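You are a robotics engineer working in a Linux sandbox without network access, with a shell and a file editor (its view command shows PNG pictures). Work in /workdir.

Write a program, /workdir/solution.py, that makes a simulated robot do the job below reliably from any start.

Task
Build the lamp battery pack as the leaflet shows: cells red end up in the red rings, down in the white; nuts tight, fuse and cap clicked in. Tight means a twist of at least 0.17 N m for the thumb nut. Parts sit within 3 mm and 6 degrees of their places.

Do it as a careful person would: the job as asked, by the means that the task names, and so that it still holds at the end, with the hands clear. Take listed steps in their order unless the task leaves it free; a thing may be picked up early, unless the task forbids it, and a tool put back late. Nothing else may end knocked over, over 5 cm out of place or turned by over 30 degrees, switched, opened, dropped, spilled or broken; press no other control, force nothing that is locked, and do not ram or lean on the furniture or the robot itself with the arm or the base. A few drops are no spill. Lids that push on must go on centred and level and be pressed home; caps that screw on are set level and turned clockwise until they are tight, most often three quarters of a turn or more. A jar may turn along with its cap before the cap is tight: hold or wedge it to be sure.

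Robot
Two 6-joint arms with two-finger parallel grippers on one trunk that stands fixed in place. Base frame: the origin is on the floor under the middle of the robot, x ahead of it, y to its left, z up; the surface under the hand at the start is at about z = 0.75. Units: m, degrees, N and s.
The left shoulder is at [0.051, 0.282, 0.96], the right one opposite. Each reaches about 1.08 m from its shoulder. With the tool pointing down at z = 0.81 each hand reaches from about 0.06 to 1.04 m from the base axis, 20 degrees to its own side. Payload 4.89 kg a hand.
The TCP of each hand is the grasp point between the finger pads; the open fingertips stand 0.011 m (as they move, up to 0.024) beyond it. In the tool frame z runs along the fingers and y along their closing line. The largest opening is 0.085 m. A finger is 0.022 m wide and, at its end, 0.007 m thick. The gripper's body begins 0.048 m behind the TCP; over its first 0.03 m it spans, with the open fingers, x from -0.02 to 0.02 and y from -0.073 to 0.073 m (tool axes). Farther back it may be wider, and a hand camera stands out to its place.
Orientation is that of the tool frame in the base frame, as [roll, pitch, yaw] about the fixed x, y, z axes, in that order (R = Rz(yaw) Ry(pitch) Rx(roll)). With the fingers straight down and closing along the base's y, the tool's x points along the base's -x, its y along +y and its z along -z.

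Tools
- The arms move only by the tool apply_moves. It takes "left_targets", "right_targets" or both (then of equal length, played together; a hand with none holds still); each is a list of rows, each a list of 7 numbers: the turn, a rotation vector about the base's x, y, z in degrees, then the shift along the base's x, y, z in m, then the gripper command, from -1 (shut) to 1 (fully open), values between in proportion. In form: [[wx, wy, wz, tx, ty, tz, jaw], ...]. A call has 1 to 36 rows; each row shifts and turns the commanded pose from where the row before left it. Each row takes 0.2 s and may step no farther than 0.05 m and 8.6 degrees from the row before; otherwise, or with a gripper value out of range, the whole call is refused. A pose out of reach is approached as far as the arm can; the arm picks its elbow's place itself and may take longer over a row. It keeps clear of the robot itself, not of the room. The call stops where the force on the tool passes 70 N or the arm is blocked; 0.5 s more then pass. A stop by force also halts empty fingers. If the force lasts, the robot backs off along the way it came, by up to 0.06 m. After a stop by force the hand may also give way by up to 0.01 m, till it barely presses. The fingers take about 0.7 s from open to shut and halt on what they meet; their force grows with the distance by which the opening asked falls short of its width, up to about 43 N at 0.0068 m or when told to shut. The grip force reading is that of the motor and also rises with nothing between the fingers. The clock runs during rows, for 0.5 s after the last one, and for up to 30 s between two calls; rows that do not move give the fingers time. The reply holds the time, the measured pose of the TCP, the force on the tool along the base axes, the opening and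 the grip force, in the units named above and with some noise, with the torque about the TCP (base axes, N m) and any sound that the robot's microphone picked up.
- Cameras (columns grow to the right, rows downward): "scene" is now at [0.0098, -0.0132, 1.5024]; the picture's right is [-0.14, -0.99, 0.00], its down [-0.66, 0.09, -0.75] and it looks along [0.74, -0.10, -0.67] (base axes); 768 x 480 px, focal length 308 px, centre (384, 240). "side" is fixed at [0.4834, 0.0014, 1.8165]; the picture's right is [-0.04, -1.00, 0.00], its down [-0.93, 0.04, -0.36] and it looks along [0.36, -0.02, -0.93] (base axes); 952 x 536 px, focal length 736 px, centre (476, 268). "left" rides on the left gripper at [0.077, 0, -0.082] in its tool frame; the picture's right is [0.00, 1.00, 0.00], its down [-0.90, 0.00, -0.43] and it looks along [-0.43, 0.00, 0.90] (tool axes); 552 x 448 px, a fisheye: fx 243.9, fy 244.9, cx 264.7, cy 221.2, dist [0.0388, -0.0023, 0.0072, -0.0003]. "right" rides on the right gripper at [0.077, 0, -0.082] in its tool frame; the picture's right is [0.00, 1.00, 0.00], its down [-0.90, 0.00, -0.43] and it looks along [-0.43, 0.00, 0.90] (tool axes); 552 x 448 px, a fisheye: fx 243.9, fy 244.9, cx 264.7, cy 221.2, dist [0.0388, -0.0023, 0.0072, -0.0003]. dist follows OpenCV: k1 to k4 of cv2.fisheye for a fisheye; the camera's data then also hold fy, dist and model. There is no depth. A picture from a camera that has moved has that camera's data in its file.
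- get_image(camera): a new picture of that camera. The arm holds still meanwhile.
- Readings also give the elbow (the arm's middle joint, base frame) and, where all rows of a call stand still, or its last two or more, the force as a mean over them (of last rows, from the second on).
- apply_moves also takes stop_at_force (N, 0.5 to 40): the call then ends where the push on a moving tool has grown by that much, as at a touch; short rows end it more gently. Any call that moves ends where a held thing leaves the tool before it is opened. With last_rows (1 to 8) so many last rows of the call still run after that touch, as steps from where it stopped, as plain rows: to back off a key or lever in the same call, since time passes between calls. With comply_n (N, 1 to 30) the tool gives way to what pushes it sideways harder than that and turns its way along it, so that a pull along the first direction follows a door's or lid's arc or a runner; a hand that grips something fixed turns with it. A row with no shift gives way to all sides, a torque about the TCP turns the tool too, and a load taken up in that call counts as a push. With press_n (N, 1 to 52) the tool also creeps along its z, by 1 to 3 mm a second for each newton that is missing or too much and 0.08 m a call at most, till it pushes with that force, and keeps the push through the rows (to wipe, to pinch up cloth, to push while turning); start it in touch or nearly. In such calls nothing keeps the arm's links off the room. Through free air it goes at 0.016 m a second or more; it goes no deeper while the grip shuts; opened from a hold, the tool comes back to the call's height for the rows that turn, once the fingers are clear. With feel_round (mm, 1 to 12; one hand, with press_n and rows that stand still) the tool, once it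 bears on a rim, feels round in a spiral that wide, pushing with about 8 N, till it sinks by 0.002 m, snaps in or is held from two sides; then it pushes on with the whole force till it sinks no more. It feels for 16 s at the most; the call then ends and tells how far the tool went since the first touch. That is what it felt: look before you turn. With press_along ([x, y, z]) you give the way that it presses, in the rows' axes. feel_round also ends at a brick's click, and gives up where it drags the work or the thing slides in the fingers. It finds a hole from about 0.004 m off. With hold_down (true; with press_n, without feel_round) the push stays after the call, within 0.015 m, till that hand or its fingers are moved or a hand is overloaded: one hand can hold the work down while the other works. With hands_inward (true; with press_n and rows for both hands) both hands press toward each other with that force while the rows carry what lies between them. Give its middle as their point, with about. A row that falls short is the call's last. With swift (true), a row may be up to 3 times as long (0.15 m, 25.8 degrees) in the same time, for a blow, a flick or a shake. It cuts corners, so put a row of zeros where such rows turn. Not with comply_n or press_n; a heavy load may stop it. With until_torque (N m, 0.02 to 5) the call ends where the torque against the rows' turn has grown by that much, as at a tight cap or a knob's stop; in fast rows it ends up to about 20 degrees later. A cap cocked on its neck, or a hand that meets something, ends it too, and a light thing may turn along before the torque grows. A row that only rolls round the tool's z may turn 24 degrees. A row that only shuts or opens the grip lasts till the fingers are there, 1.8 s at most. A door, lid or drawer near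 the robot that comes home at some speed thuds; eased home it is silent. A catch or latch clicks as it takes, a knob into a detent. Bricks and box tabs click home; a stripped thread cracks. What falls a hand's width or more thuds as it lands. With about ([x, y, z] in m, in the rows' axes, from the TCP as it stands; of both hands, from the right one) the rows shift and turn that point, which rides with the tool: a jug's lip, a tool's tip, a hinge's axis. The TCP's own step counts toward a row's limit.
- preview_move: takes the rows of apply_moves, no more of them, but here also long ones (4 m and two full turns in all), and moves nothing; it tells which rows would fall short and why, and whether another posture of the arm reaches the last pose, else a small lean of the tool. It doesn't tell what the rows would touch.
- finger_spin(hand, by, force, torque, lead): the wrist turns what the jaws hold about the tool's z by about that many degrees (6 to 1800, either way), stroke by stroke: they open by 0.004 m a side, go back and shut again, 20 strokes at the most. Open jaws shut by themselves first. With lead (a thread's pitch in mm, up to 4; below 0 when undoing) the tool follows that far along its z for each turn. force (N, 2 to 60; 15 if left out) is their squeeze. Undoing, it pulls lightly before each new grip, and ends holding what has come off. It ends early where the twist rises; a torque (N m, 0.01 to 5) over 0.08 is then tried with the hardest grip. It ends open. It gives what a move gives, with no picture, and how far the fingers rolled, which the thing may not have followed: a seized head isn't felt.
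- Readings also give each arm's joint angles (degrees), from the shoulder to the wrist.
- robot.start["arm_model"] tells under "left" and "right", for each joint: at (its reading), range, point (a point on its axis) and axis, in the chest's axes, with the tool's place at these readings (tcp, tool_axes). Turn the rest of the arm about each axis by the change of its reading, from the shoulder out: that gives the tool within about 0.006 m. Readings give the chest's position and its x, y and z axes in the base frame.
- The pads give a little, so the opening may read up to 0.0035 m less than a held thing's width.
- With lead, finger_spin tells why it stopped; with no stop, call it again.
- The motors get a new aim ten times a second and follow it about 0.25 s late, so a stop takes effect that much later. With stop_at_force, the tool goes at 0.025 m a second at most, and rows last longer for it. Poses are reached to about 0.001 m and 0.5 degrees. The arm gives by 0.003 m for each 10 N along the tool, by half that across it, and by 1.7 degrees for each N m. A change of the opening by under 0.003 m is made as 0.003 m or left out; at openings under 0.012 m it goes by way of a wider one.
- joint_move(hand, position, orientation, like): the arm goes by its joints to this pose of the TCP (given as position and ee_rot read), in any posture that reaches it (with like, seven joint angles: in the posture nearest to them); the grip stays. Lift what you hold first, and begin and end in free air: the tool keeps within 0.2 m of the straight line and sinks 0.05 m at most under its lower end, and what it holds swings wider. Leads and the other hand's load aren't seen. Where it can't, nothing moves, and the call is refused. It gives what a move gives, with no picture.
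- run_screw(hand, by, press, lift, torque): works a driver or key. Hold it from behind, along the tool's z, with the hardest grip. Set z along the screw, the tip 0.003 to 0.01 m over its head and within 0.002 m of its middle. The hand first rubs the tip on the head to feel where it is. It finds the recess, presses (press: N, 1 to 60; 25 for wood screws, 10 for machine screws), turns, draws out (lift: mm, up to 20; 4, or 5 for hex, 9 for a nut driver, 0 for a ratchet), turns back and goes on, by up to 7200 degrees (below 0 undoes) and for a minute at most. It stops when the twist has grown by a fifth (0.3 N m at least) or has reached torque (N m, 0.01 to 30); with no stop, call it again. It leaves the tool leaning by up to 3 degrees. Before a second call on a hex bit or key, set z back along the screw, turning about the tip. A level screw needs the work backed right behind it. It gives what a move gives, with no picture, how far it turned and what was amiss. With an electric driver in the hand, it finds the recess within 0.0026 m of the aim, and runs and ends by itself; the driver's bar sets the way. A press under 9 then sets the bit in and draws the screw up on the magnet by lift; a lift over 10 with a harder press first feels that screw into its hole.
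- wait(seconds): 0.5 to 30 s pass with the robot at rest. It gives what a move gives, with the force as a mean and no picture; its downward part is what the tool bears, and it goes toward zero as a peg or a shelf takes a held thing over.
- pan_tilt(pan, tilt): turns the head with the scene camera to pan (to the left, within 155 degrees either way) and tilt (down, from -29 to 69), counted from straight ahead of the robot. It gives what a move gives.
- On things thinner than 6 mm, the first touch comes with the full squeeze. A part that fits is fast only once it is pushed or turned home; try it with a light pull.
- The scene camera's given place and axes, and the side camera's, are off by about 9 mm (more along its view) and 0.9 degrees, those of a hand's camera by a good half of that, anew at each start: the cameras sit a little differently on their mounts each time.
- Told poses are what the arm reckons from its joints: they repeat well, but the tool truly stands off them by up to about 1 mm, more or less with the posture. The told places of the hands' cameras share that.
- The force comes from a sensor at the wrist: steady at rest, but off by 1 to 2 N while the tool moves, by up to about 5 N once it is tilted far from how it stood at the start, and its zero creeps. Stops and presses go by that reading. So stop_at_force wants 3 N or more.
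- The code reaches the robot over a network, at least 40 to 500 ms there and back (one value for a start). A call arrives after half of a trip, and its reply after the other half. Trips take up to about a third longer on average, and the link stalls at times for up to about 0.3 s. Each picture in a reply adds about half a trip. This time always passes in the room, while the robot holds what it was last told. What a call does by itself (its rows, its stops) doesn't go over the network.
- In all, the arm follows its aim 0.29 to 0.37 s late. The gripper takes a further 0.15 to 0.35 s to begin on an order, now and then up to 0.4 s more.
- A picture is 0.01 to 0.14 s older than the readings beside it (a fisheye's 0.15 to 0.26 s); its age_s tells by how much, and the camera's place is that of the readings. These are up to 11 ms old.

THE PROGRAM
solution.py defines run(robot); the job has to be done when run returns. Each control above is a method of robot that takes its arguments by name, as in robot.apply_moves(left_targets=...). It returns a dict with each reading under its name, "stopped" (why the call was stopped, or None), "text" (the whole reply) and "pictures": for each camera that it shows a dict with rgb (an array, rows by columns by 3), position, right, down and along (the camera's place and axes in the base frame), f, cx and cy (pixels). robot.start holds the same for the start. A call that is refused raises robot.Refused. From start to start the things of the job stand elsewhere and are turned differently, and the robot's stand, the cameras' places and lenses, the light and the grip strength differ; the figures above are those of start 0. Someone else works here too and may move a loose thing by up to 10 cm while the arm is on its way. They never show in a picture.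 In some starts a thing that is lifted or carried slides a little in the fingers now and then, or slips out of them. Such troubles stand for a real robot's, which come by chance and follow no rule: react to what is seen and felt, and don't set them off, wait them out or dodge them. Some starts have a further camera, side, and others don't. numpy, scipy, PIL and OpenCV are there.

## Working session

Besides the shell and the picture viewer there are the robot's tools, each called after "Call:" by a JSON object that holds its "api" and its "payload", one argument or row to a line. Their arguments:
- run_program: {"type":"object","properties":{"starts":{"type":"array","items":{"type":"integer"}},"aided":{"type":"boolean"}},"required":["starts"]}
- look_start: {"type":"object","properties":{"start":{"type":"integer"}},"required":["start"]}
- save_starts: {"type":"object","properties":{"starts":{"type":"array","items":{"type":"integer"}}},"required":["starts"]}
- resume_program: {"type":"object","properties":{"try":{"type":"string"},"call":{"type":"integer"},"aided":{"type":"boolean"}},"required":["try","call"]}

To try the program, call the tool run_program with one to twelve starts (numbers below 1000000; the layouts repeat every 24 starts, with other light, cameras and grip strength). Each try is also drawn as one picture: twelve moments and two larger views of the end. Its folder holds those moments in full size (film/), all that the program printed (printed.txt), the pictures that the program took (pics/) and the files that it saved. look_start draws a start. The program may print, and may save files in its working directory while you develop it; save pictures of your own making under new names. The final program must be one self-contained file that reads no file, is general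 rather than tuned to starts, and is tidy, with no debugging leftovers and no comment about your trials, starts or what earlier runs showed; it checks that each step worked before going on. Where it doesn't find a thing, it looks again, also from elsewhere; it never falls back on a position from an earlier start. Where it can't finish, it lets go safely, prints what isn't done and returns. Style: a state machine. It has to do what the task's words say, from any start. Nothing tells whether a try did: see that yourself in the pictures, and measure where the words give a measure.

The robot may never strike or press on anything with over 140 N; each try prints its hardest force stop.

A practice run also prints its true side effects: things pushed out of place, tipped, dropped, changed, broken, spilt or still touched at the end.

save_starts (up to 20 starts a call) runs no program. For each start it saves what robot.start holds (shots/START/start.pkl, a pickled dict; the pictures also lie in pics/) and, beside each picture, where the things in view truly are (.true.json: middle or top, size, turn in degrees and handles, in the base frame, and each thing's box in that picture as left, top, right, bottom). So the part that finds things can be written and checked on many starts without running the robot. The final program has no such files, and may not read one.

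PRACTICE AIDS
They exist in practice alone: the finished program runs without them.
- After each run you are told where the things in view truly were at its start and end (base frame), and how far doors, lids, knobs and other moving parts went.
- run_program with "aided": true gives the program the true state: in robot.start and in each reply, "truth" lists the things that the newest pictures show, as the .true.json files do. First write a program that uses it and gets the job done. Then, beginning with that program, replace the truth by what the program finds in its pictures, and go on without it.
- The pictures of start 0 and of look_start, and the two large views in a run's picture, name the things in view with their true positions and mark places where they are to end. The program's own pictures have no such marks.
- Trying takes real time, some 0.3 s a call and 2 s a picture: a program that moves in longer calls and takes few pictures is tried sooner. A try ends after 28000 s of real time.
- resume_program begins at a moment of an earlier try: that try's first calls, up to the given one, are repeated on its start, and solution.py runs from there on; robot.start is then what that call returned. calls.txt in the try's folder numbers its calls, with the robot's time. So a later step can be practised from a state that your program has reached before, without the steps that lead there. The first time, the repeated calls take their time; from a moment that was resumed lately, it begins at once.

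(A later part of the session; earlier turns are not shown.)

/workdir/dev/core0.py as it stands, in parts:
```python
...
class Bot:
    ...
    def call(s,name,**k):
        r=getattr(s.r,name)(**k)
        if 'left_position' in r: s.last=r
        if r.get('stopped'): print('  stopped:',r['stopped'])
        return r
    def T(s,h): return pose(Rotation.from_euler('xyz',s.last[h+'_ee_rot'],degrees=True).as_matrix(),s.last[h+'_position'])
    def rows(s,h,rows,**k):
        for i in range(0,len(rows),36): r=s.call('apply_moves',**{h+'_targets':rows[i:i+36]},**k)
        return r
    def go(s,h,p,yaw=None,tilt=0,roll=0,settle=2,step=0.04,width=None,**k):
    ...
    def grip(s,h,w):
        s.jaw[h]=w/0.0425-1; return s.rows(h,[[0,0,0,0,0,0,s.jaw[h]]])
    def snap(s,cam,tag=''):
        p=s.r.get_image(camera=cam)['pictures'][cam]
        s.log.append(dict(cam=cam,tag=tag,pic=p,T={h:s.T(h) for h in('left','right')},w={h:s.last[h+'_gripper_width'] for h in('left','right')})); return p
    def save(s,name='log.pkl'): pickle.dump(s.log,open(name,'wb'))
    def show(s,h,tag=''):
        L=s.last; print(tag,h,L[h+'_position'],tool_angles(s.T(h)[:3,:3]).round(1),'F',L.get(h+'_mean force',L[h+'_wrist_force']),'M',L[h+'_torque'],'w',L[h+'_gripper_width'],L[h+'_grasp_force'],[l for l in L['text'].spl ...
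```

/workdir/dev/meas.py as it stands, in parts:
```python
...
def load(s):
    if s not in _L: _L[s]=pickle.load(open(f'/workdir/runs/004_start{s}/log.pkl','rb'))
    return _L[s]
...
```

```bash
cd /workdir && cat dev/core0.py dev/cam0.py dev/calib0.py dev/meas.py dev/mont.py truth.py
```

```text
import math, time, pickle, os
import numpy as np, cv2
from scipy.spatial.transform import Rotation
UP=np.array([0,0,1.0]); DOWN_FRAME=np.diag([-1.0,1.0,-1.0])
def unit(v): v=np.asarray(v,float); return v/np.linalg.norm(v)
def rot(axis,deg):
    return cv2.Rodrigues(np.asarray(axis,float)*math.radians(deg))[0]
def pose(R,p):
    T=np.eye(4); T[:3,:3]=R; T[:3,3]=p; return T
def tool_frame(yaw,tilt=0,roll=0):
    return rot((0,0,1),yaw)@rot((0,1,0),-tilt)@rot((1,0,0),roll)@DOWN_FRAME
def tool_angles(R):
    y,p,r=Rotation.from_matrix(R@DOWN_FRAME).as_euler('ZYX',degrees=True); return np.array([y,-p,r])
def ik(hand,T):
    m=np.array([1,1 if hand=='left' else -1,1.0])
    z=T[:3,2]*m; x=T[:3,0]*m
    W=T[:3,3]*m-0.242*z-np.array([0.06,0.42,0.96])
    phi=math.atan2(W[1],W[0])+math.asin(0.134/math.hypot(W[0],W[1]))
    u=np.array([math.cos(phi),math.sin(phi),0]); v=np.array([-u[1],u[0],0])
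    e=unit(np.cross(z,v)); P=W-0.1*e; r,h=P@u,P[2]
    c=(r*r+h*h-0.425**2-0.392**2)/(2*0.425*0.392)
    if c>1: return None
    q3=math.acos(c); q2=math.atan2(r,h)-math.atan2(0.392*math.sin(q3),0.425+0.392*c)
    q4=q2+q3-math.atan2(-e[2],e@u); q5=math.acos(-z@v); q6=math.atan2(np.cross(e,x)@z,-e@x)
    return np.degrees([-phi,q2,q3,q4,q5,q6])
class Bot:
    def __init__(s,robot):
        s.r=robot; s.last=robot.start; s.jaw={h:min(1,robot.start[h+'_gripper_width']/0.0425-1) for h in('left','right')}; s.log=[]
    def call(s,name,**k):
        r=getattr(s.r,name)(**k)
        if 'left_position' in r: s.last=r
        if r.get('stopped'): print('  stopped:',r['stopped'])
        return r
    def T(s,h): return pose(Rotation.from_euler('xyz',s.last[h+'_ee_rot'],degrees=True).as_matrix(),s.last[h+'_position'])
    def rows(s,h,rows,**k):
        for i in range(0,len(rows),36): r=s.call('apply_moves',**{h+'_targets':rows[i:i+36]},**k)
        return r
    def go(s,h,p,yaw=None,tilt=0,roll=0,settle=2,step=0.04,width=None,**k):
        T0=s.T(h); a0=tool_angles(T0[:3,:3]); p0=T0[:3,3]; p=np.array(p,float)
        a1=a0.copy() if yaw is None else np.array([yaw,tilt,roll],float)
        if width is not None: s.jaw[h]=width/0.0425-1
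        best=None
        for k_ in (0,-360,360):
            a=a1+[k_,0,0]
            n=max(1,int(math.ceil(max(np.linalg.norm(p-p0)/step,np.linalg.norm(a-a0)/7.5))))
            Ts=[pose(tool_frame(*(a0+(a-a0)*t)),p0+(p-p0)*t) for t in np.linspace(0,1,n+1)]
            qs=[ik(h,T) for T in Ts]
            if any(q is None for q in qs): continue
            q6=np.unwrap([q[5] for q in qs],period=360)
            if np.abs(q6).max()<175 and (best is None or n<len(best)-1): best=Ts
        if best is None: print('UNREACHABLE',h,p,a1); return None
        rows=[[*np.degrees(Rotation.from_matrix(B[:3,:3]@A[:3,:3].T).as_rotvec()),*(B[:3,3]-A[:3,3]),s.jaw[h]] for A,B in zip(best,best[1:])]
        rows=[[float(x) for x in r] for r in rows]+[[0,0,0,0,0,0,s.jaw[h]]]*settle
        return s.rows(h,rows,**k)
    def grip(s,h,w):
        s.jaw[h]=w/0.0425-1; return s.rows(h,[[0,0,0,0,0,0,s.jaw[h]]])
    def snap(s,cam,tag=''):
        p=s.r.get_image(camera=cam)['pictures'][cam]
        s.log.append(dict(cam=cam,tag=tag,pic=p,T={h:s.T(h) for h in('left','right')},w={h:s.last[h+'_gripper_width'] for h in('left','right')})); return p
    def save(s,name='log.pkl'): pickle.dump(s.log,open(name,'wb'))
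    def show(s,h,tag=''):
        L=s.last; print(tag,h,L[h+'_position'],tool_angles(s.T(h)[:3,:3]).round(1),'F',L.get(h+'_mean force',L[h+'_wrist_force']),'M',L[h+'_torque'],'w',L[h+'_gripper_width'],L[h+'_grasp_force'],[l for l in L['text'].split('\n') if not l.startswith(('left','right','chest','head','time'))])
import sys; sys.path.insert(0,'/workdir/dev')
from core0 import *
from mont import *
from scipy.optimize import least_squares
np.set_printoptions(precision=4,suppress=True,linewidth=160)
class Cam:
    def __init__(s,p,corr=np.zeros(6),intr=np.zeros(5)):
        s.p=p; s.rgb=p['rgb']
        R=np.stack([p['right'],p['down'],p['along']],1); u,_,vt=np.linalg.svd(R); R=u@vt
        s.R0=R; s.c0=np.array(p['position'])
        s.R=R@cv2.Rodrigues(np.array(corr[3:6],float))[0]; s.c=s.c0+R@corr[:3]; s.intr=intr
    def proj(s,X):
        p=s.p; v=(np.asarray(X)-s.c)@s.R; r=np.hypot(v[...,0],v[...,1])+1e-12; th=np.arctan2(r,v[...,2]); k=p['dist']; t2=th*th
        d=th*(1+t2*(k[0]+s.intr[4]+t2*(k[1]+t2*(k[2]+t2*k[3]))))/r
        return np.stack([(p['f']+s.intr[0])*d*v[...,0]+p['cx']+s.intr[2],(p['fy']+s.intr[0]+s.intr[1])*d*v[...,1]+p['cy']+s.intr[3]],-1)
    def ortho(s,c,half,res,ex=(0,-1,0),ey=(-1,0,0)):
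        a=np.arange(-half[0],half[0]+1e-9,res); b=np.arange(-half[1],half[1]+1e-9,res)
        X=np.array(c)+a[None,:,None]*np.array(ex)+b[:,None,None]*np.array(ey)
        uv=s.proj(X).astype(np.float32); return cv2.remap(s.rgb,uv[...,0],uv[...,1],cv2.INTER_CUBIC),X
def samp(im,uv):
    sh=uv.shape[:-1]; uv=uv.reshape(-1,1,2).astype(np.float32)
    from scipy.ndimage import map_coordinates
    return np.stack([map_coordinates(im[...,c].astype(float),[uv[:,0,1],uv[:,0,0]],order=1,mode='nearest') for c in range(3)],-1).reshape(*sh,3)
import sys; sys.path.insert(0,'/workdir/dev')
from cam0 import *
def centres(x,y,z,yaw,py=0.025,px=0.044):
    P=np.array([[sx*px/2,(1.5-j)*py,0] for sx in(-1,1) for j in range(4)])
    return P@rot((0,0,1),yaw).T+[x,y,z]
RED=np.array([1,0,1,0]*2,bool)
def ringpix(cam,y0,z=0.786):
    res=0.0005
    im,X=cam.ortho([0.84,y0,z],(0.08,0.06),res); f=im.astype(np.float32)
    red=np.clip(f[...,0]-f[...,1],0,None); wh=f.min(2)
    best=None
    for sc in (0.94,0.97,1,1.03,1.06):
        a=np.arange(-0.056,0.0561,res); b=np.arange(-0.04,0.0401,res); tr=np.zeros((len(b),len(a)),np.float32); tw=tr.copy()
        C=centres(0,0,0,0)*sc
        for c,r in zip(C,RED):
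            d=np.hypot(a[None]+c[1],b[:,None]+c[0]); (tr if r else tw)[np.abs(d-0.011*sc)<0.0013]=1
        s=cv2.matchTemplate(red,tr,cv2.TM_CCOEFF_NORMED)+cv2.matchTemplate(wh,tw,cv2.TM_CCOEFF_NORMED)
        i,j=np.unravel_index(s.argmax(),s.shape)
        if best is None or s.max()>best[0]: best=(s.max(),X[i+len(b)//2,j+len(a)//2]+C,sc)
    out=[];rad=[]
    an=np.arange(48)*2*np.pi/48; D=np.stack([np.cos(an),np.sin(an),0*an],1); rr=np.arange(0.007,0.0151,0.0001)
    for c,r in zip(best[1],RED):
        for it in range(3):
            v=samp(cam.rgb,cam.proj(c+D[:,None]*rr[None,:,None])); g=v[...,0]-v[...,1] if r else v.min(2)
            w=np.clip(g-(0.6*g.max(1,keepdims=True)+0.4*np.median(g.min(1))),0,None)+1e-9; pk=(w*rr).sum(1)/w.sum(1)
            A=np.c_[D[:,:2],np.ones(48)]; wt=(g.max(1)>0.6*np.median(g.max(1)))*1.0
            for k in range(5):
                x=np.linalg.lstsq(A*wt[:,None],pk*wt,rcond=None)[0]; e=pk-A@x; wt=wt*0+(g.max(1)>0.6*np.median(g.max(1)))/(1+(e/0.0002)**2)
            c=c+[x[0],x[1],0]
        out.append(cam.proj(c)); rad.append(x[2]/best[2])
    return np.array(out),best[0],np.array(rad)
def calibrate(L,y0,intr=False,verbose=True,free=True,sel=None):
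    obs=[ringpix(Cam(l['pic']),y0) for l in L]
    def res(x):
        C=centres(*x[6:10],*(x[10:12] if free else ()))
        return np.concatenate([(Cam(l['pic'],x[:6],x[12:17]*intr).proj(C)-o[0]).ravel() for l,o in zip(L,obs)]+[x[12:17]*1e-3])
    r=least_squares(res,np.r_[np.zeros(6),0.84,y0,0.786,0,0.025,0.044,np.zeros(5)],loss='soft_l1',f_scale=0.3,x_scale='jac')
    x=r.x
    if verbose:
        print('corr mm',x[:3]*1e3,'deg',np.degrees(x[3:6]),'holder',(x[6:9]-[0.84,y0,0])*1e3,x[9].round(2),'pitch',x[10:12]*1e3,'intr',x[12:17]*intr,'rms',r.fun[:-5].std().round(3))
        if verbose>1:
            e=r.fun[:-5].reshape(-1,8,2); print(e.mean(1).round(2).tolist(), e.std(1).max(1).round(2)); print('rad',np.mean([o[2] for o in obs],0)*1e3)
    return x
if __name__=='__main__':
    out={}
    for s,y0 in ((0,-0.06),(1,-0.01),(2,0.04)):
        L=pickle.load(open(f'runs/004_start{s}/log.pkl','rb'))
        for h in ('right','left'):
            LL=[l for l in L if l['tag']=='cal' and l['cam']==h]
            print(s,h); out[s,h]=calibrate(LL,y0,verbose=2); calibrate(LL,y0,True)
    pickle.dump(out,open('dev/cal004.pkl','wb'))
import sys; sys.path.insert(0,'/workdir/dev')
from cam0 import *
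CAL=pickle.load(open('/workdir/dev/cal004.pkl','rb')); Y0={0:-0.06,1:-0.01,2:0.04}
_L={}
def load(s):
    if s not in _L: _L[s]=pickle.load(open(f'/workdir/runs/004_start{s}/log.pkl','rb'))
    return _L[s]
def cam(s,i):
    l=load(s)[i]; x=CAL[s,l['cam']]; c=Cam(l['pic'],x[:6]); c.c=c.c-(x[6:9]-[0.84,Y0[s],0.788]); c.c=c.c-[0.84,Y0[s],0]; return c
def grid(im,X,ex,ey,step=0.01):
    im=im.copy(); a=X[0]@np.array(ex); b=X[:,0]@np.array(ey); sx=np.sign(sum(ex)); sy=np.sign(sum(ey))
    for v in np.arange(np.ceil(a.min()/step)*step,a.max(),step):
        j=int(round(np.interp(v,a,np.arange(len(a))))); im[::4,j]=(255,255,0); cv2.putText(im,'%d'%round(v*1e3*sx),(j+1,10),0,0.35,(0,255,255),1)
    for v in np.arange(np.ceil(b.min()/step)*step,b.max(),step):
        j=int(round(np.interp(v,b,np.arange(len(b))))); im[j,::4]=(255,255,0); cv2.putText(im,'%d'%round(v*1e3*sy),(1,j-1),0,0.35,(0,255,255),1)
    return im
def og(cams,c,half,res,ex=(0,-1,0),ey=(-1,0,0),step=0.01):
    o=[k.ortho(c,half,res,ex,ey) for k in cams]; return grid(np.median([i[0] for i in o],0).astype(np.uint8),o[0][1],ex,ey,step)
import pickle,sys,numpy as np,cv2
def mont(ims,cols,out,scale=1.0,labels=None):
    ims=[cv2.resize(i,None,fx=scale,fy=scale,interpolation=cv2.INTER_CUBIC if scale>1 else cv2.INTER_AREA) if scale!=1 else i.copy() for i in ims]
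    H=max(i.shape[0] for i in ims);W=max(i.shape[1] for i in ims)
    M=np.zeros((H*((len(ims)+cols-1)//cols),W*cols,3),np.uint8)
    for k,i in enumerate(ims):
        i=np.ascontiguousarray(i)
        if labels: cv2.putText(i,str(labels[k]),(4,16),0,0.55,(255,255,0),1)
        M[k//cols*H:k//cols*H+i.shape[0],k%cols*W:k%cols*W+i.shape[1]]=i
    cv2.imwrite(out,M[...,::-1])
import json,glob,pickle,sys
def truth(s):
    out=[]
    for f in sorted(glob.glob(f'/workdir/shots/{s}/pics/*.true.json')):
        for t in json.load(open(f))['things']:
            if not any(o['name']==t['name'] and o['centre']==t['centre'] for o in out): out.append(t)
    return sorted(out,key=lambda t:(t['name'],t['tilt']))
if __name__=='__main__':
  for s in range(int(sys.argv[1]),int(sys.argv[2])):
    d=pickle.load(open(f'shots/{s}/start.pkl','rb'))
    print('---',s,list(d['pictures']),d['left_position'],d['right_position'],d['chest position'],d['head pan, tilt'])
    for t in truth(s): print('  ',t['name'][:13].ljust(13),t['centre'],t['yaw'],t['tilt'],t['foot_top_z'], t['size'] if s<1 else '')
```

View /workdir/start0/pics/000_side.png

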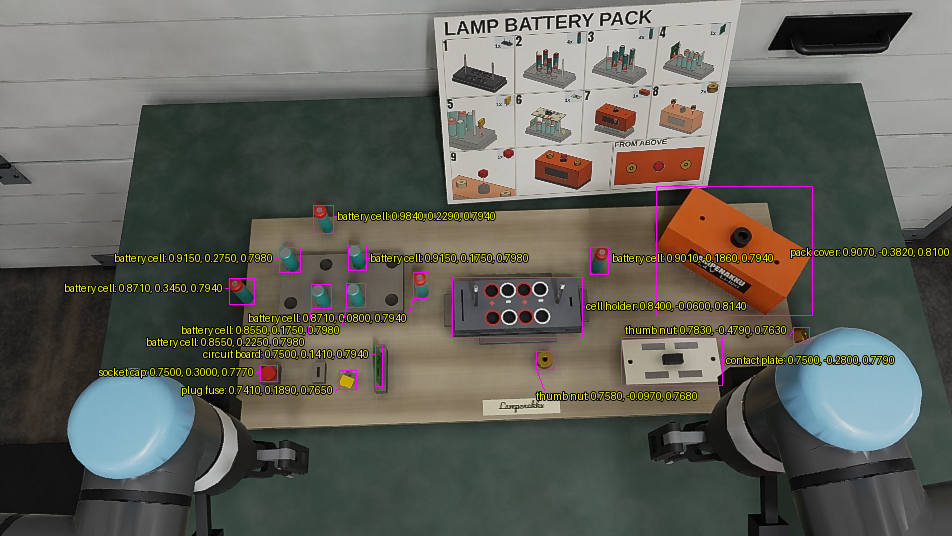

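```bash
cd /workdir && python3 truth.py 0 1 && ls dev pics runs && cat dev/e1.py
```

```text
--- 0 ['scene', 'right', 'left', 'side'] [0.5884, 0.2496, 1.0154] [0.5825, -0.2271, 1.0802] [0.0001, 0.0001, 0.9599] [-7.8, 41.7]
   battery cell  [0.901, -0.186, 0.794] 45.0 0 [0.762, 0.827] [0.018, 0.018, 0.065]
   battery cell  [0.984, 0.229, 0.794] 121.0 0 [0.762, 0.827] [0.018, 0.018, 0.065]
   battery cell  [0.871, 0.08, 0.794] -113.0 0 [0.762, 0.827] [0.018, 0.018, 0.065]
   battery cell  [0.871, 0.345, 0.794] 72.0 0 [0.762, 0.827] [0.018, 0.018, 0.065]
   battery cell  [0.915, 0.175, 0.798] -90.0 180 [0.766, 0.831] [0.018, 0.018, 0.065]
   battery cell  [0.915, 0.275, 0.798] -90.0 180 [0.766, 0.831] [0.018, 0.018, 0.065]
   battery cell  [0.855, 0.175, 0.798] -90.0 180 [0.766, 0.831] [0.018, 0.018, 0.065]
   battery cell  [0.855, 0.225, 0.798] -90.0 180 [0.766, 0.831] [0.018, 0.018, 0.065]
   cell holder   [0.84, -0.06, 0.814] -90.0 0 [0.762, 0.867] [0.19, 0.082, 0.105]
   circuit board [0.75, 0.141, 0.794] -90.0 2 [0.766, 0.822] [0.002, 0.048, 0.056]
   contact plate [0.75, -0.28, 0.779] -90.0 0 [0.772, 0.787] [0.138, 0.066, 0.015]
   pack cover    [0.907, -0.382, 0.81] -127.0 0 [0.762, 0.858] [0.19, 0.082, 0.096]
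   plug fuse     [0.741, 0.189, 0.765] -23.0 90 [0.762, 0.768] [0.006, 0.019, 0.023]
   socket cap    [0.75, 0.3, 0.777] -90.0 0 [0.768, 0.786] [0.022, 0.022, 0.018]
   thumb nut     [0.758, -0.097, 0.768] 17.0 0 [0.762, 0.775] [0.024, 0.024, 0.013]
   thumb nut     [0.783, -0.479, 0.763] 180.0 41 [0.75, 0.776] [0.024, 0.024, 0.013]
dev:
cal004.pkl
calib0.py
cam0.py
core0.py
e1.py
e2.py
lib.py
meas.py
mont.py

pics:

runs:
003_start0
004_start0
004_start1
004_start2
005_start2
005_start38
def run(robot):
    print(os.getcwd(), os.path.exists('/workdir/dev/core0.py'))
    b=Bot(robot)
    y0=[t for t in robot.start['truth'] if t['name']=='contact plate'][0]['centre'][1]+0.22
    print(robot.start['truth'][:2], ik('left',b.T('left')), b.last['left_joint angles'], ik('right',b.T('right')), b.last['right_joint angles'])
    for h,sg in (('right',-1),('left',1)):
        o='left' if h=='right' else 'right'
        b.go(o,[0.45,-sg*0.4,1.05],0)
        c=np.array([0.84,y0,0.785])
        for yaw,tilt,d in [(0,0,0.11),(0,0,0.16),(45,0,0.12),(90,0,0.12),(135,0,0.12),(-45,0,0.12),(-90,0,0.12),(-135,0,0.12),(0,25,0.14),(-sg*45,25,0.14),(-sg*90,25,0.14),(-sg*90,-25,0.14),(0,-15,0.14),(sg*90,-30,0.14),(sg*130,-40,0.14)]:
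            R=tool_frame(yaw,tilt); p=c-R[:,2]*d+[0,0,0.01]
            while (ik(h,pose(R,p)) is None or ik(h,pose(R,p))[2]<20): p=p+0.01*unit([-0.78,sg*0.42-y0,0])
            if b.go(h,p,yaw,tilt,settle=3): b.snap(h,'cal')
        b.go(h,[0.6,sg*0.2,1.0],0)
    b.go('right',[0.45,-0.4,1.05],0)
    for tag,p,yaw,tilt in [('stand',[0.78,y0+0.28,0.85],0,0),('stand',[0.76,y0+0.28,0.84],0,20),('stand',[0.74,y0+0.26,0.85],-90,0),('stand',[0.74,y0+0.26,0.87],90,0),('tray',[0.87,y0+0.26,0.88],0,10),('pcb',[0.75,y0+0.14,0.86],90,20),('pcb',[0.75,y0+0.27,0.86],-90,20)]:
        if b.go('left',p,yaw,tilt,settle=3): b.snap('left',tag)
    b.go('left',[0.45,0.4,1.05],0)
    for tag,p,yaw,tilt in [('plate',[0.78,y0-0.22,0.9],0,0),('plate',[0.76,y0-0.22,0.83],0,0),('plate',[0.74,y0-0.22,0.82],0,25),('plate',[0.74,y0-0.22,0.84],90,20),('nut',[0.76,y0-0.037,0.82],0,20),('nut',[0.76,y0-0.037,0.82],0,0),('cover',[0.85,y0-0.3,0.92],0,20),('cover',[0.9,y0-0.32,0.90],0,10),('nut',[0.78,y0-0.42,0.82],0,10)]:
        if b.go('right',p,yaw,tilt,settle=3): b.snap('right',tag)
    b.go('right',[0.6,-0.2,1.0],0); b.go('right',[0.9,y0-0.05,1.0],0,45); b.snap('right','leaflet'); b.go('right',[0.95,y0-0.05,1.0],0,45); b.snap('right','leaflet')
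    b.go('right',[0.6,-0.1,1.0],0,0); b.go('left',[0.55,0.12,1.0],-90,60,settle=3); b.snap('left','hand'); b.go('right',[0.6,-0.1,1.0],90,0,width=0.02,settle=5); b.snap('left','hand')
    b.save()
```

```bash
cd /workdir && python3 truth.py 1 3 && python3 -c "
import pickle,numpy as np
np.set_printoptions(precision=4,suppress=True,linewidth=160)
for k,v in pickle.load(open('dev/cal004.pkl','rb')).items(): print(k,v[:10])"
```

```text
--- 1 ['scene', 'right', 'left', 'side'] [0.634, 0.2727, 1.093] [0.5972, -0.2028, 1.0362] [0.0, -0.0001, 0.96] [-1.1, 42.3]
   battery cell  [0.965, -0.128, 0.794] -31.0 0 [0.762, 0.827] 
   battery cell  [0.971, 0.272, 0.794] -53.0 0 [0.762, 0.827] 
   battery cell  [0.855, 0.175, 0.798] -90.0 0 [0.766, 0.831] 
   battery cell  [0.811, 0.383, 0.794] -48.0 0 [0.762, 0.827] 
   battery cell  [0.915, 0.225, 0.798] -90.0 180 [0.766, 0.831] 
   battery cell  [0.915, 0.325, 0.798] -90.0 180 [0.766, 0.831] 
   battery cell  [0.855, 0.225, 0.798] -90.0 180 [0.766, 0.831] 
   battery cell  [0.855, 0.275, 0.798] -90.0 180 [0.766, 0.831] 
   cell holder   [0.84, -0.01, 0.814] -90.0 0 [0.762, 0.867] 
   circuit board [0.75, 0.191, 0.794] -90.0 2 [0.766, 0.822] 
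   contact plate [0.75, -0.23, 0.779] -90.0 0 [0.772, 0.787] 
   pack cover    [0.937, -0.262, 0.81] 74.0 0 [0.762, 0.858] 
   plug fuse     [0.723, 0.015, 0.765] 27.0 90 [0.762, 0.768] 
   socket cap    [0.75, 0.35, 0.777] -90.0 0 [0.768, 0.786] 
   thumb nut     [0.607, -0.306, 0.756] 14.0 0 [0.75, 0.763] 
   thumb nut     [0.835, -0.41, 0.768] 157.0 0 [0.762, 0.775] 
--- 2 ['scene', 'right', 'left', 'side'] [0.5071, 0.3201, 1.0918] [0.59, -0.2286, 1.0516] [-0.0001, 0.0001, 0.96] [6.8, 42.4]
   battery cell  [0.955, 0.063, 0.794] 77.0 0 [0.762, 0.827] 
   battery cell  [1.002, 0.303, 0.794] -126.0 0 [0.762, 0.827] 
   battery cell  [0.892, 0.199, 0.794] -114.0 0 [0.762, 0.827] 
   battery cell  [0.806, 0.446, 0.794] 90.0 0 [0.762, 0.827] 
   battery cell  [0.915, 0.275, 0.798] -90.0 180 [0.766, 0.831] 
   battery cell  [0.915, 0.375, 0.798] -90.0 180 [0.766, 0.831] 
   battery cell  [0.855, 0.275, 0.798] -90.0 180 [0.766, 0.831] 
   battery cell  [0.855, 0.325, 0.798] -90.0 180 [0.766, 0.831] 
   circuit board [0.75, 0.241, 0.794] -90.0 2 [0.766, 0.822] 
   contact plate [0.75, -0.18, 0.779] -90.0 0 [0.772, 0.787] 
   pack cover    [0.971, -0.273, 0.81] 163.0 0 [0.762, 0.858] 
   plug fuse     [0.697, 0.045, 0.765] -23.0 90 [0.762, 0.768] 
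   socket cap    [0.75, 0.4, 0.777] -90.0 0 [0.768, 0.786] 
   thumb nut     [0.752, -0.347, 0.768] 94.0 0 [0.762, 0.775] 
   thumb nut     [0.825, -0.211, 0.768] -24.0 0 [0.762, 0.775] 
(0, 'right') [-0.0074  0.0005 -0.0036 -0.0026 -0.0052  0.      0.8402 -0.0596  0.7875  0.1438]
(0, 'left') [ 0.0026  0.0007  0.0091 -0.0054  0.0049  0.0043  0.8398 -0.0599  0.789  -0.0805]
(1, 'right') [-0.0006  0.0018  0.0029 -0.0049 -0.0021 -0.0025  0.8401 -0.0106  0.7881 -0.1602]
(1, 'left') [-0.0033 -0.0013  0.0026 -0.0024  0.001   0.0032  0.8399 -0.0102  0.7879 -0.0875]
(2, 'right') [-0.001  -0.0041  0.0052  0.      0.0027 -0.0011  0.8402  0.0392  0.7879  0.0328]
(2, 'left') [-0.0045 -0.001   0.0026 -0.0051  0.0028 -0.0068  0.8404  0.0385  0.7876 -0.2842]
```

```bash
cd /workdir && cat > dev/e3.py <<'EOF'
import sys
def find(robot,name):
    return [t for t in robot.start['truth'] if t['name'].startswith(name)]
def now(b,name,near):
    tr=b.r.get_image(camera='side').get('truth',[])
    L=[t for t in tr if t['name'].startswith(name)]
    if not L: print('   no',name); return None
    t=min(L,key=lambda t:np.linalg.norm(np.array(t['centre'])-near)); print('   TRUE',name,t['centre'],t['yaw'],t['tilt'],t['foot_top_z']); return t
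def down(b,h,dz,force=5,step=0.004,**k):
    n=int(math.ceil(dz/step)); r=b.rows(h,[[0,0,0,0,0,-dz/n,b.jaw[h]]]*n,stop_at_force=force,**k); b.show(h,'down'); return r
def press(b,h,n,rows=6,**k):
    r=b.rows(h,[[0,0,0,0,0,0,b.jaw[h]]]*rows,press_n=n,**k); b.show(h,'press%d'%n); return r
def up(b,h,dz,step=0.02):
    n=int(math.ceil(abs(dz)/step)); b.rows(h,[[0,0,0,0,0,dz/n,b.jaw[h]]]*n)
def pick(b,h,p,yaw,tilt,open_,w):
    p=np.array(p,float); b.go(h,[p[0]-0.02,p[1],0.95],yaw,tilt,width=open_); b.go(h,p+[0,0,0.05],yaw,tilt); b.go(h,p,yaw,tilt,step=0.015); b.show(h,'at'); b.snap(h,'at'); b.grip(h,w); b.show(h,'grip'); b.snap(h,'grip'); up(b,h,0.93-p[2]); b.show(h,'lift'); b.snap(h,'lift')
def run(robot):
    b=Bot(robot); y0=find(robot,'contact')[0]['centre'][1]+0.22
    try:
        {-6:cells,-1:top,4:small}[round(y0*100)](b,robot,y0)
    finally: b.save()
def cells(b,robot,y0):
    h='right'; b.go('left',[0.45,0.4,1.05],0); o=np.array([0.0002,0.0004,-0.0005])
    pick(b,h,o+[0.901,-0.186,0.815],90,0,0.04,0.008)
    seat=o+[0.819,y0+0.036,0.815]
    for off in (0,0.001,0.002,0.003,0.004):
        print('offset',off)
        b.go(h,seat+[0,-off,0.09],90,0); b.go(h,seat+[0,-off,0.033],90,0); down(b,h,0.04); b.snap(h,'in'); now(b,'battery',seat); up(b,h,0.04)
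    b.go(h,seat+[0,-0.003,0.033],90,0); down(b,h,0.04); press(b,h,10,feel_round=5); now(b,'battery',seat)
    b.rows(h,[[0,0,0,0,0,0,b.jaw[h]]]*3); b.show(h,'zero'); press(b,h,20);b.rows(h,[[0,0,0,0,0,0,b.jaw[h]]]*3); b.show(h,'zero');
    b.grip(h,0.03); up(b,h,0.09); now(b,'battery',seat)
    pick(b,h,o+[0.871,0.08,0.815],40,25,0.04,0.008)
    seat=o+[0.861,y0+0.036,0.815]
    b.go(h,seat+[0,0,0.11],90,25); b.go(h,seat+[0,0,0.033],90,25); down(b,h,0.04); b.snap(h,'in'); b.grip(h,0.026); up(b,h,0.09); now(b,'battery',seat)
def top(b,robot,y0):
    h='right'; b.go('left',[0.45,0.4,1.05],0); o=np.array([0.0001,-0.0006,0.0001])
    pick(b,h,o+[0.75,y0-0.22,0.802],90,0,0.04,0.004)
    seat=o+[0.84,y0,0.867+0.03]
    for off in (0.003,0.002,0.001,0):
        print('plate offset',off)
        b.go(h,seat+[off,0,0.03],90,0); b.go(h,seat+[off,0,0.005],90,0); down(b,h,0.02); b.snap(h,'in'); now(b,'contact',seat)
        if off: up(b,h,0.03)
    down(b,h,0.08); b.grip(h,0.03); now(b,'contact',seat); up(b,h,0.12)
    pick(b,h,o+[0.937,-0.262,0.872],-16,15,0.05,0.004); up(b,h,0.06); now(b,'pack',seat); b.show(h,'cover')
    seat=o+[0.84,y0,0.872+0.105]
    for off in (0.004,0.002,0.001,0):
        print('cover offset',off)
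        b.go(h,seat+[off,0,0.01],0,15); down(b,h,0.06); down(b,h,0.06); b.snap(h,'in'); now(b,'pack',seat)
        if off: up(b,h,0.99-b.T(h)[2,3])
    b.grip(h,0.05); up(b,h,0.08); now(b,'pack',seat)
    for p,sy,off in (([0.835,-0.41,0.785],-1,0),([0.607,-0.306,0.773],1,0.002)):
        pick(b,h,o+p,90,0,0.05,0.01)
        seat=o+[0.84,y0+sy*0.06+off,0.867+0.023]
        b.go(h,seat+[0,0,0.03],90,0); b.go(h,seat+[0,0,0.004],90,0); down(b,h,0.025); now(b,'thumb',seat); b.snap(h,'nut')
        for i in range(3):
            b.call('finger_spin',hand=h,by=720,lead=1.0,torque=0.3); b.show(h,'spin'); now(b,'thumb',seat)
        b.jaw[h]=0.1; up(b,h,0.06)
def small(b,robot,y0):
    h='left'; b.go('right',[0.45,-0.4,1.05],0); o=np.array([0.0004,-0.0015,-0.0004])
    pick(b,h,o+[0.75,0.241,0.825],0,0,0.02,0); now(b,'circuit',[0,0,0])
    seat=o+[0.84,y0+0.08,0.825+0.022]
    b.go(h,seat+[0,0,0.1],0,0,width=0)
    for off in (0.003,0.002,0.001,0):
        print('pcb offset',off)
        b.go(h,seat+[0,off,0.005],0,0,step=0.02); down(b,h,0.03); b.snap(h,'in'); now(b,'circuit',seat)
        if off: up(b,h,0.02)
    press(b,h,15); press(b,h,30); now(b,'circuit',seat); b.grip(h,0.008); up(b,h,0.12); now(b,'circuit',seat)
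    pick(b,h,o+[0.75,0.4,0.801],0,0,0.04,0.01); now(b,'socket',seat); b.go(h,o+[0.75,0.4,0.82],0,0); down(b,h,0.03); b.grip(h,0.04); up(b,h,0.1)
    pick(b,h,o+[0.697,0.045,0.7835],-23,0,0.04,0.01); now(b,'plug',seat)
EOF
cat dev/core0.py dev/e3.py > solution.py
```

```text
(no output)
```

Call:
{"api": "run_program", "payload": {
  "starts": [0,1,2],
  "aided": true
}}

```text
start 0: the program ran to its end; ended at 79 s after 64 calls; force stops 0; side effects: none; picture: runs/008_start0/film.png
truly, at the start (base frame, m): battery cell middle [0.901, -0.186, 0.794], turned 45.0 degrees; battery cell middle [0.915, 0.175, 0.798], turned -90.0 degrees; battery cell middle [0.984, 0.229, 0.794], turned 121.0 degrees; battery cell middle [0.915, 0.275, 0.798], turned -90.0 degrees; battery cell middle [0.871, 0.08, 0.794], turned -113.0 degrees; battery cell middle [0.855, 0.175, 0.798], turned -90.0 degrees; battery cell middle [0.871, 0.345, 0.794], turned 72.0 degrees; battery cell middle [0.855, 0.225, 0.798], turned -90.0 degrees; circuit board middle [0.75, 0.141, 0.794], turned -90.0 degrees; contact plate middle [0.75, -0.28, 0.779], turned -90.0 degrees; pack cover middle [0.907, -0.382, 0.81], turned -127.0 degrees; plug fuse middle [0.741, 0.189, 0.765], turned -23.0 degrees; thumb nut middle [0.758, -0.097, 0.768], turned 17.0 degrees; thumb nut middle [0.783, -0.479, 0.763], turned 180.0 degrees; socket cap middle [0.75, 0.3, 0.777], turned -90.0 degrees; cell holder middle [0.84, -0.06, 0.814], turned -90.0 degrees
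truly, at the end (base frame, m): battery cell middle [0.82, -0.025, 0.8], turned 45.0 degrees; battery cell middle [0.915, 0.175, 0.798], turned -90.0 degrees; battery cell middle [0.984, 0.229, 0.794], turned 121.0 degrees; battery cell middle [0.915, 0.275, 0.798], turned -90.0 degrees; battery cell middle [0.862, -0.05, 0.797], turned -1.0 degrees; battery cell middle [0.855, 0.175, 0.798], turned -90.0 degrees; battery cell middle [0.871, 0.345, 0.794], turned 72.0 degrees; battery cell middle [0.855, 0.225, 0.798], turned -90.0 degrees; circuit board middle [0.75, 0.141, 0.794], turned -90.0 degrees; contact plate middle [0.75, -0.28, 0.779], turned -90.0 degrees; pack cover middle [0.907, -0.382, 0.81], turned -127.0 degrees; plug fuse middle [0.741, 0.189, 0.765], turned -23.0 degrees; thumb nut middle [0.758, -0.097, 0.768], turned 17.0 degrees; thumb nut middle [0.783, -0.479, 0.763], turned 180.0 degrees; socket cap middle [0.75, 0.3, 0.777], turned -90.0 degrees; cell holder middle [0.841, -0.061, 0.814], turned -90.0 degrees
.   0.1  0.1] F [0.3, -0.2, 1.3] M [0.03, 0.02, 0.0] w 0.0184 35.9 ["stopped in row 5 (right hand): the force on the tool changed by as much as was asked; the commanded pose now lies on the row's line, as far along as the tool got"]
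   TRUE battery [0.82, -0.027, 0.821] 45.0 0 [0.788, 0.853]
  stopped: stopped in row 5 (right hand): the force on the tool changed by as much as was asked; the commanded pose now lies on the row's line, as far along as the tool got
down right [0.8192, -0.0263, 0.8397] [90.  -0.  -0.2] F [0.1, 0.3, 1.3] M [-0.04, -0.02, 0.0] w 0.0184 35.8 ["stopped in row 5 (right hand): the force on the tool changed by as much as was asked; the commanded pose now lies on the row's line, as far along as the tool got"]
  stopped: stopped in row 6 (right hand): it sank and bears again, or is held from two sides; the commanded pose is now the measured one
press10 right [0.8196, -0.0257, 0.8196] [90.   0.2 -0. ] F [-0.93, 0.02, 5.46] M [-0.01, 0.01, 0.01] w 0.0184 35.4 ['the right tool went since the first touch: [0.0002, 0.0007, -0.02]', 'stopped in row 6 (right hand): it sank and bears again, or is held from two sides; the commanded pose is now the measured one']
   TRUE battery [0.819, -0.025, 0.801] 45.0 0 [0.768, 0.833]
zero right [0.8196, -0.0257, 0.8196] [90.   0.2 -0. ] F [0.25, 0.05, 0.76] M [-0.02, 0.02, 0.01] w 0.0184 36.0 []
press20 right [0.8197, -0.0256, 0.8196] [90.   0.3 -0.1] F [-3.77, -1.81, 16.3] M [-0.1, 0.21, 0.01] w 0.0184 35.4 []
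zero right [0.8198, -0.0255, 0.8196] [90.   0.3 -0.1] F [-4.18, -1.97, 19.89] M [-0.07, 0.25, 0.01] w 0.0184 36.0 []
   TRUE battery [0.82, -0.025, 0.8] 45.0 0 [0.768, 0.833]
at right [0.8706, 0.08, 0.8152] [40.1 24.7 -0.3] F [0.22, 1.67, -1.31] M [-0.17, 0.01, -0.04] w 0.04 0.1 []
grip right [0.8706, 0.08, 0.8153] [40.1 24.7 -0.3] F [0.06, 1.86, -1.03] M [-0.14, -0.06, -0.04] w 0.0184 38.0 []
lift right [0.8707, 0.08, 0.9309] [40.1 24.6 -0.3] F [0.1, 1.3, -2.8] M [-0.05, -0.08, -0.03] w 0.0184 37.5 []
  stopped: stopped in row 4 (right hand): the force on the tool changed by as much as was asked; the commanded pose now lies on the row's line, as far along as the tool got
down right [0.8609, -0.0234, 0.841] [89.8 25.  -0.2] F [-0.6, 0.0, -1.2] M [0.1, -0.1, -0.04] w 0.0184 37.7 ["stopped in row 4 (right hand): the force on the tool changed by as much as was asked; the commanded pose now lies on the row's line, as far along as the tool got"]
   TRUE battery [0.862, -0.05, 0.797] -1.0 90 [0.784, 0.81]

start 1: the program ran to its end; ended at 348 s after 107 calls; force stops 0; side effects: none; picture: runs/008_start1/film.png
truly, at the start (base frame, m): battery cell middle [0.965, -0.128, 0.794], turned -31.0 degrees; battery cell middle [0.915, 0.225, 0.798], turned -90.0 degrees; battery cell middle [0.971, 0.272, 0.794], turned -53.0 degrees; battery cell middle [0.915, 0.325, 0.798], turned -90.0 degrees; battery cell middle [0.855, 0.175, 0.798], turned -90.0 degrees; battery cell middle [0.855, 0.225, 0.798], turned -90.0 degrees; battery cell middle [0.811, 0.383, 0.794], turned -48.0 degrees; battery cell middle [0.855, 0.275, 0.798], turned -90.0 degrees; circuit board middle [0.75, 0.191, 0.794], turned -90.0 degrees; contact plate middle [0.75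, -0.23, 0.779], turned -90.0 degrees; pack cover middle [0.937, -0.262, 0.81], turned 74.0 degrees; plug fuse middle [0.723, 0.015, 0.765], turned 27.0 degrees; thumb nut middle [0.607, -0.306, 0.756], turned 14.0 degrees; thumb nut middle [0.835, -0.41, 0.768], turned 157.0 degrees; socket cap middle [0.75, 0.35, 0.777], turned -90.0 degrees; cell holder middle [0.84, -0.01, 0.814], turned -90.0 degrees
truly, at the end (base frame, m): battery cell middle [0.965, -0.128, 0.794], turned -31.0 degrees; battery cell middle [0.915, 0.225, 0.798], turned -90.0 degrees; battery cell middle [0.971, 0.272, 0.794], turned -53.0 degrees; battery cell middle [0.915, 0.325, 0.798], turned -90.0 degrees; battery cell middle [0.855, 0.175, 0.798], turned -90.0 degrees; battery cell middle [0.855, 0.225, 0.798], turned -90.0 degrees; battery cell middle [0.811, 0.383, 0.794], turned -48.0 degrees; battery cell middle [0.855, 0.275, 0.798], turned -90.0 degrees; circuit board middle [0.75, 0.191, 0.794], turned -90.0 degrees; contact plate middle [0.841, -0.011, 0.795], turned -91.0 degrees; pack cover middle [0.937, -0.262, 0.81], turned 74.0 degrees; plug fuse middle [0.723, 0.015, 0.765], turned 27.0 degrees; thumb nut middle [0.621, -0.314, 0.756], turned 141.0 degrees; thumb nut middle [0.84, -0.07, 0.86], turned 164.0 degrees; socket cap middle [0.75, 0.35, 0.777], turned -90.0 degrees; cell holder middle [0.84, -0.01, 0.814], turned -91.0 degrees
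ng as the tool got
down right [0.8408, -0.0713, 0.8842] [90.  -0.1  0.1] F [-1.0, -0.1, 1.1] M [0.03, -0.07, 0.01] w 0.0235 41.3 ["stopped in row 6 (right hand): the force on the tool changed by as much as was asked; the commanded pose now lies on the row's line, as far along as the tool got"]
   TRUE thumb [0.84, -0.071, 0.866] 158.0 0 [0.86, 0.873]
spin right [0.8405, -0.071, 0.8822] [-90.   -0.1  -0.2] F [0.0, -0.15, -0.27] M [0.02, -0.02, 0.01] w 0.0355 0.1 ['fingers rolled: 720.0', 'strokes: 5']
   TRUE thumb [0.84, -0.071, 0.864] 159.0 0 [0.858, 0.871]
spin right [0.8404, -0.0711, 0.881] [-90.4  -1.    0.3] F [-0.61, -0.14, -0.59] M [-0.02, 0.01, 0.0] w 0.0355 0.1 ['fingers rolled: 720.0', 'strokes: 5']
   TRUE thumb [0.84, -0.07, 0.862] 159.0 0 [0.856, 0.869]
spin right [0.8402, -0.0711, 0.8806] [-90.1  -0.7   0. ] F [-0.48, -0.23, -0.08] M [0.0, -0.07, -0.01] w 0.0352 0.0 ['fingers rolled: 720.0', 'strokes: 5']
   TRUE thumb [0.84, -0.07, 0.86] 164.0 0 [0.854, 0.867]
at right [0.6074, -0.3063, 0.7729] [89.9 -0.1  0.1] F [-0.08, -0.12, -0.14] M [0.04, 0.02, 0.01] w 0.0505 0.0 []
grip right [0.6076, -0.3063, 0.774] [89.9 -0.1 -0. ] F [-0.16, -0.31, 1.87] M [0.08, -0.05, 0.01] w 0.0232 42.0 []
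lift right [0.6073, -0.306, 0.9298] [89.9 -0.1  0.1] F [-0.7, -0.7, -0.8] M [0.09, -0.1, -0.01] w 0.0232 41.8 []
UNREACHABLE right [0.8401 0.0514 0.9201] [90.  0.  0.]
UNREACHABLE right [0.8401 0.0514 0.8941] [90.  0.  0.]
down right [0.6076, -0.3061, 0.9043] [89.9 -0.1  0.1] F [-0.6, -0.3, 0.0] M [0.03, -0.08, 0.0] w 0.0232 42.0 []
   TRUE thumb [0.84, -0.07, 0.86] 164.0 0 [0.854, 0.867]
  stopped: the grip shut on nothing
spin right [0.6068, -0.306, 0.9012] [30.2 -0.1  0. ] F [-0.48, -0.51, 0.25] M [0.13, -0.03, 0.0] w 0.0 33.6 ['heard: thud', 'fingers rolled: 240.0', 'strokes: 2', 'stopped: the grip shut on nothing']
   TRUE thumb [0.84, -0.07, 0.86] 164.0 0 [0.854, 0.867]
  stopped: the jaws are shut, and hold nothing
spin right [0.6068, -0.306, 0.9012] [30.2 -0.1  0. ] F [-0.48, -0.53, 0.21] M [0.13, -0.07, 0.0] w 0.0 33.9 ['fingers rolled: 0.0', 'strokes: 0', 'stopped: the jaws are shut, and hold nothing']
   TRUE thumb [0.84, -0.07, 0.86] 164.0 0 [0.854, 0.867]
  stopped: the jaws are shut, and hold nothing
spin right [0.6067, -0.306, 0.9012] [30.2 -0.1  0. ] F [-0.51, -0.53, 0.24] M [0.09, -0.05, 0.01] w 0.0 33.9 ['fingers rolled: 0.0', 'strokes: 0', 'stopped: the jaws are shut, and hold nothing']
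   TRUE thumb [0.84, -0.07, 0.86] 164.0 0 [0.854, 0.867]

start 2: the program ran to its end; ended at 67 s after 58 calls; force stops 0; side effects: lp fuse is still touched; picture: runs/008_start2/film.png
truly, at the start (base frame, m): battery cell middle [0.955, 0.063, 0.794], turned 77.0 degrees; battery cell middle [0.915, 0.275, 0.798], turned -90.0 degrees; battery cell middle [1.002, 0.303, 0.794], turned -126.0 degrees; battery cell middle [0.915, 0.375, 0.798], turned -90.0 degrees; battery cell middle [0.892, 0.199, 0.794], turned -114.0 degrees; battery cell middle [0.855, 0.275, 0.798], turned -90.0 degrees; battery cell middle [0.806, 0.446, 0.794], turned 90.0 degrees; battery cell middle [0.855, 0.325, 0.798], turned -90.0 degrees; circuit board middle [0.75, 0.241, 0.794], turned -90.0 degrees; contact plate middle [0.75, -0.18, 0.779], turned -90.0 degrees; pack cover middle [0.971, -0.273, 0.81], turned 163.0 degrees; plug fuse middle [0.697, 0.045, 0.765], turned -23.0 degrees; thumb nut middle [0.752, -0.347, 0.768], turned 94.0 degrees; thumb nut middle [0.825, -0.211, 0.768], turned -24.0 degrees; socket cap middle [0.75, 0.4, 0.777], turned -90.0 degrees
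truly, at the end (base frame, m): battery cell middle [0.955, 0.063, 0.794], turned 77.0 degrees; battery cell middle [0.915, 0.275, 0.798], turned -90.0 degrees; battery cell middle [1.002, 0.303, 0.794], turned -126.0 degrees; battery cell middle [0.915, 0.375, 0.798], turned -90.0 degrees; battery cell middle [0.892, 0.199, 0.794], turned -114.0 degrees; battery cell middle [0.855, 0.275, 0.798], turned -90.0 degrees; battery cell middle [0.806, 0.446, 0.794], turned 90.0 degrees; battery cell middle [0.855, 0.325, 0.798], turned -90.0 degrees; circuit board middle [0.834, 0.118, 0.804], turned -90.0 degrees; contact plate middle [0.75, -0.18, 0.779], turned -90.0 degrees; pack cover middle [0.971, -0.273, 0.81], turned 163.0 degrees; plug fuse middle [0.696, 0.045, 0.909], turned 55.0 degrees; thumb nut middle [0.752, -0.347, 0.768], turned 93.0 degrees; thumb nut middle [0.825, -0.211, 0.768], turned -24.0 degrees; socket cap middle [0.75, 0.4, 0.777], turned -90.0 degrees; cell holder middle [0.84, 0.039, 0.814], turned -90.0 degrees
se now lies on the row's line, as far along as the tool got
down left [0.8403, 0.1194, 0.8509] [-0.3  0.  -0.2] F [-0.3, 0.4, 0.5] M [-0.01, -0.02, 0.01] w 0.0016 27.7 ["stopped in row 3 (left hand): the force on the tool changed by as much as was asked; the commanded pose now lies on the row's line, as far along as the tool got"]
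   TRUE circuit [0.84, 0.12, 0.82] -90.0 0 [0.792, 0.848]
pcb offset 0
  stopped: stopped in row 2 (left hand): the force on the tool changed by as much as was asked; the commanded pose now lies on the row's line, as far along as the tool got
down left [0.8405, 0.1194, 0.8509] [ 0.2 -0.1  0.3] F [-0.5, 0.7, 0.8] M [-0.05, -0.02, 0.0] w 0.0016 27.8 ["stopped in row 2 (left hand): the force on the tool changed by as much as was asked; the commanded pose now lies on the row's line, as far along as the tool got"]
   TRUE circuit [0.84, 0.12, 0.82] -90.0 0 [0.792, 0.848]
press15 left [0.8407, 0.1191, 0.8507] [ 0.1  0.4 -0.4] F [-3.25, 1.94, 12.79] M [-0.28, -0.03, -0.05] w 0.0016 28.6 []
press30 left [0.8409, 0.1189, 0.8506] [ 0.   0.8 -0.9] F [-7.88, 4.07, 27.29] M [-0.56, -0.02, -0.09] w 0.0016 28.0 []
   TRUE circuit [0.841, 0.119, 0.82] -90.0 1 [0.792, 0.848]
   TRUE circuit [0.834, 0.118, 0.804] -90.0 47 [0.767, 0.84]
at left [0.7506, 0.3992, 0.8002] [-0.  -0.   0.1] F [-0.22, -0.15, 0.44] M [0.0, -0.07, 0.02] w 0.04 0.1 []
grip left [0.7506, 0.3992, 0.8004] [-0.  -0.   0.1] F [-0.34, -0.24, 0.66] M [0.03, -0.07, 0.02] w 0.0221 35.0 []
lift left [0.7502, 0.399, 0.9296] [-0.  -0.   0.1] F [-0.2, 0.3, -0.7] M [-0.05, -0.01, -0.01] w 0.0221 34.4 []
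   TRUE socket [0.75, 0.4, 0.906] -90.0 0 [0.897, 0.915]
  stopped: stopped in row 6 (left hand): the force on the tool changed by as much as was asked; the commanded pose now lies on the row's line, as far along as the tool got
down left [0.7509, 0.3989, 0.8062] [ 0.   0.2 -0.3] F [0.4, 0.5, 1.1] M [0.04, 0.03, 0.01] w 0.0221 35.4 ["stopped in row 6 (left hand): the force on the tool changed by as much as was asked; the commanded pose now lies on the row's line, as far along as the tool got"]
at left [0.6974, 0.0439, 0.7842] [-23.1  -0.   -0. ] F [-1.06, 0.88, 3.49] M [-0.08, 0.02, 0.02] w 0.0403 0.0 []
grip left [0.6975, 0.0434, 0.786] [-23.2   0.1  -0. ] F [-1.73, 0.43, 5.87] M [-0.01, 0.01, 0.01] w 0.0192 30.8 []
lift left [0.6976, 0.0436, 0.9303] [-23.1  -0.   -0. ] F [-0.2, 0.2, -0.5] M [-0.05, -0.01, -0.02] w 0.0192 30.8 []
   TRUE plug [0.696, 0.045, 0.909] 53.0 90 [0.906, 0.912]
```

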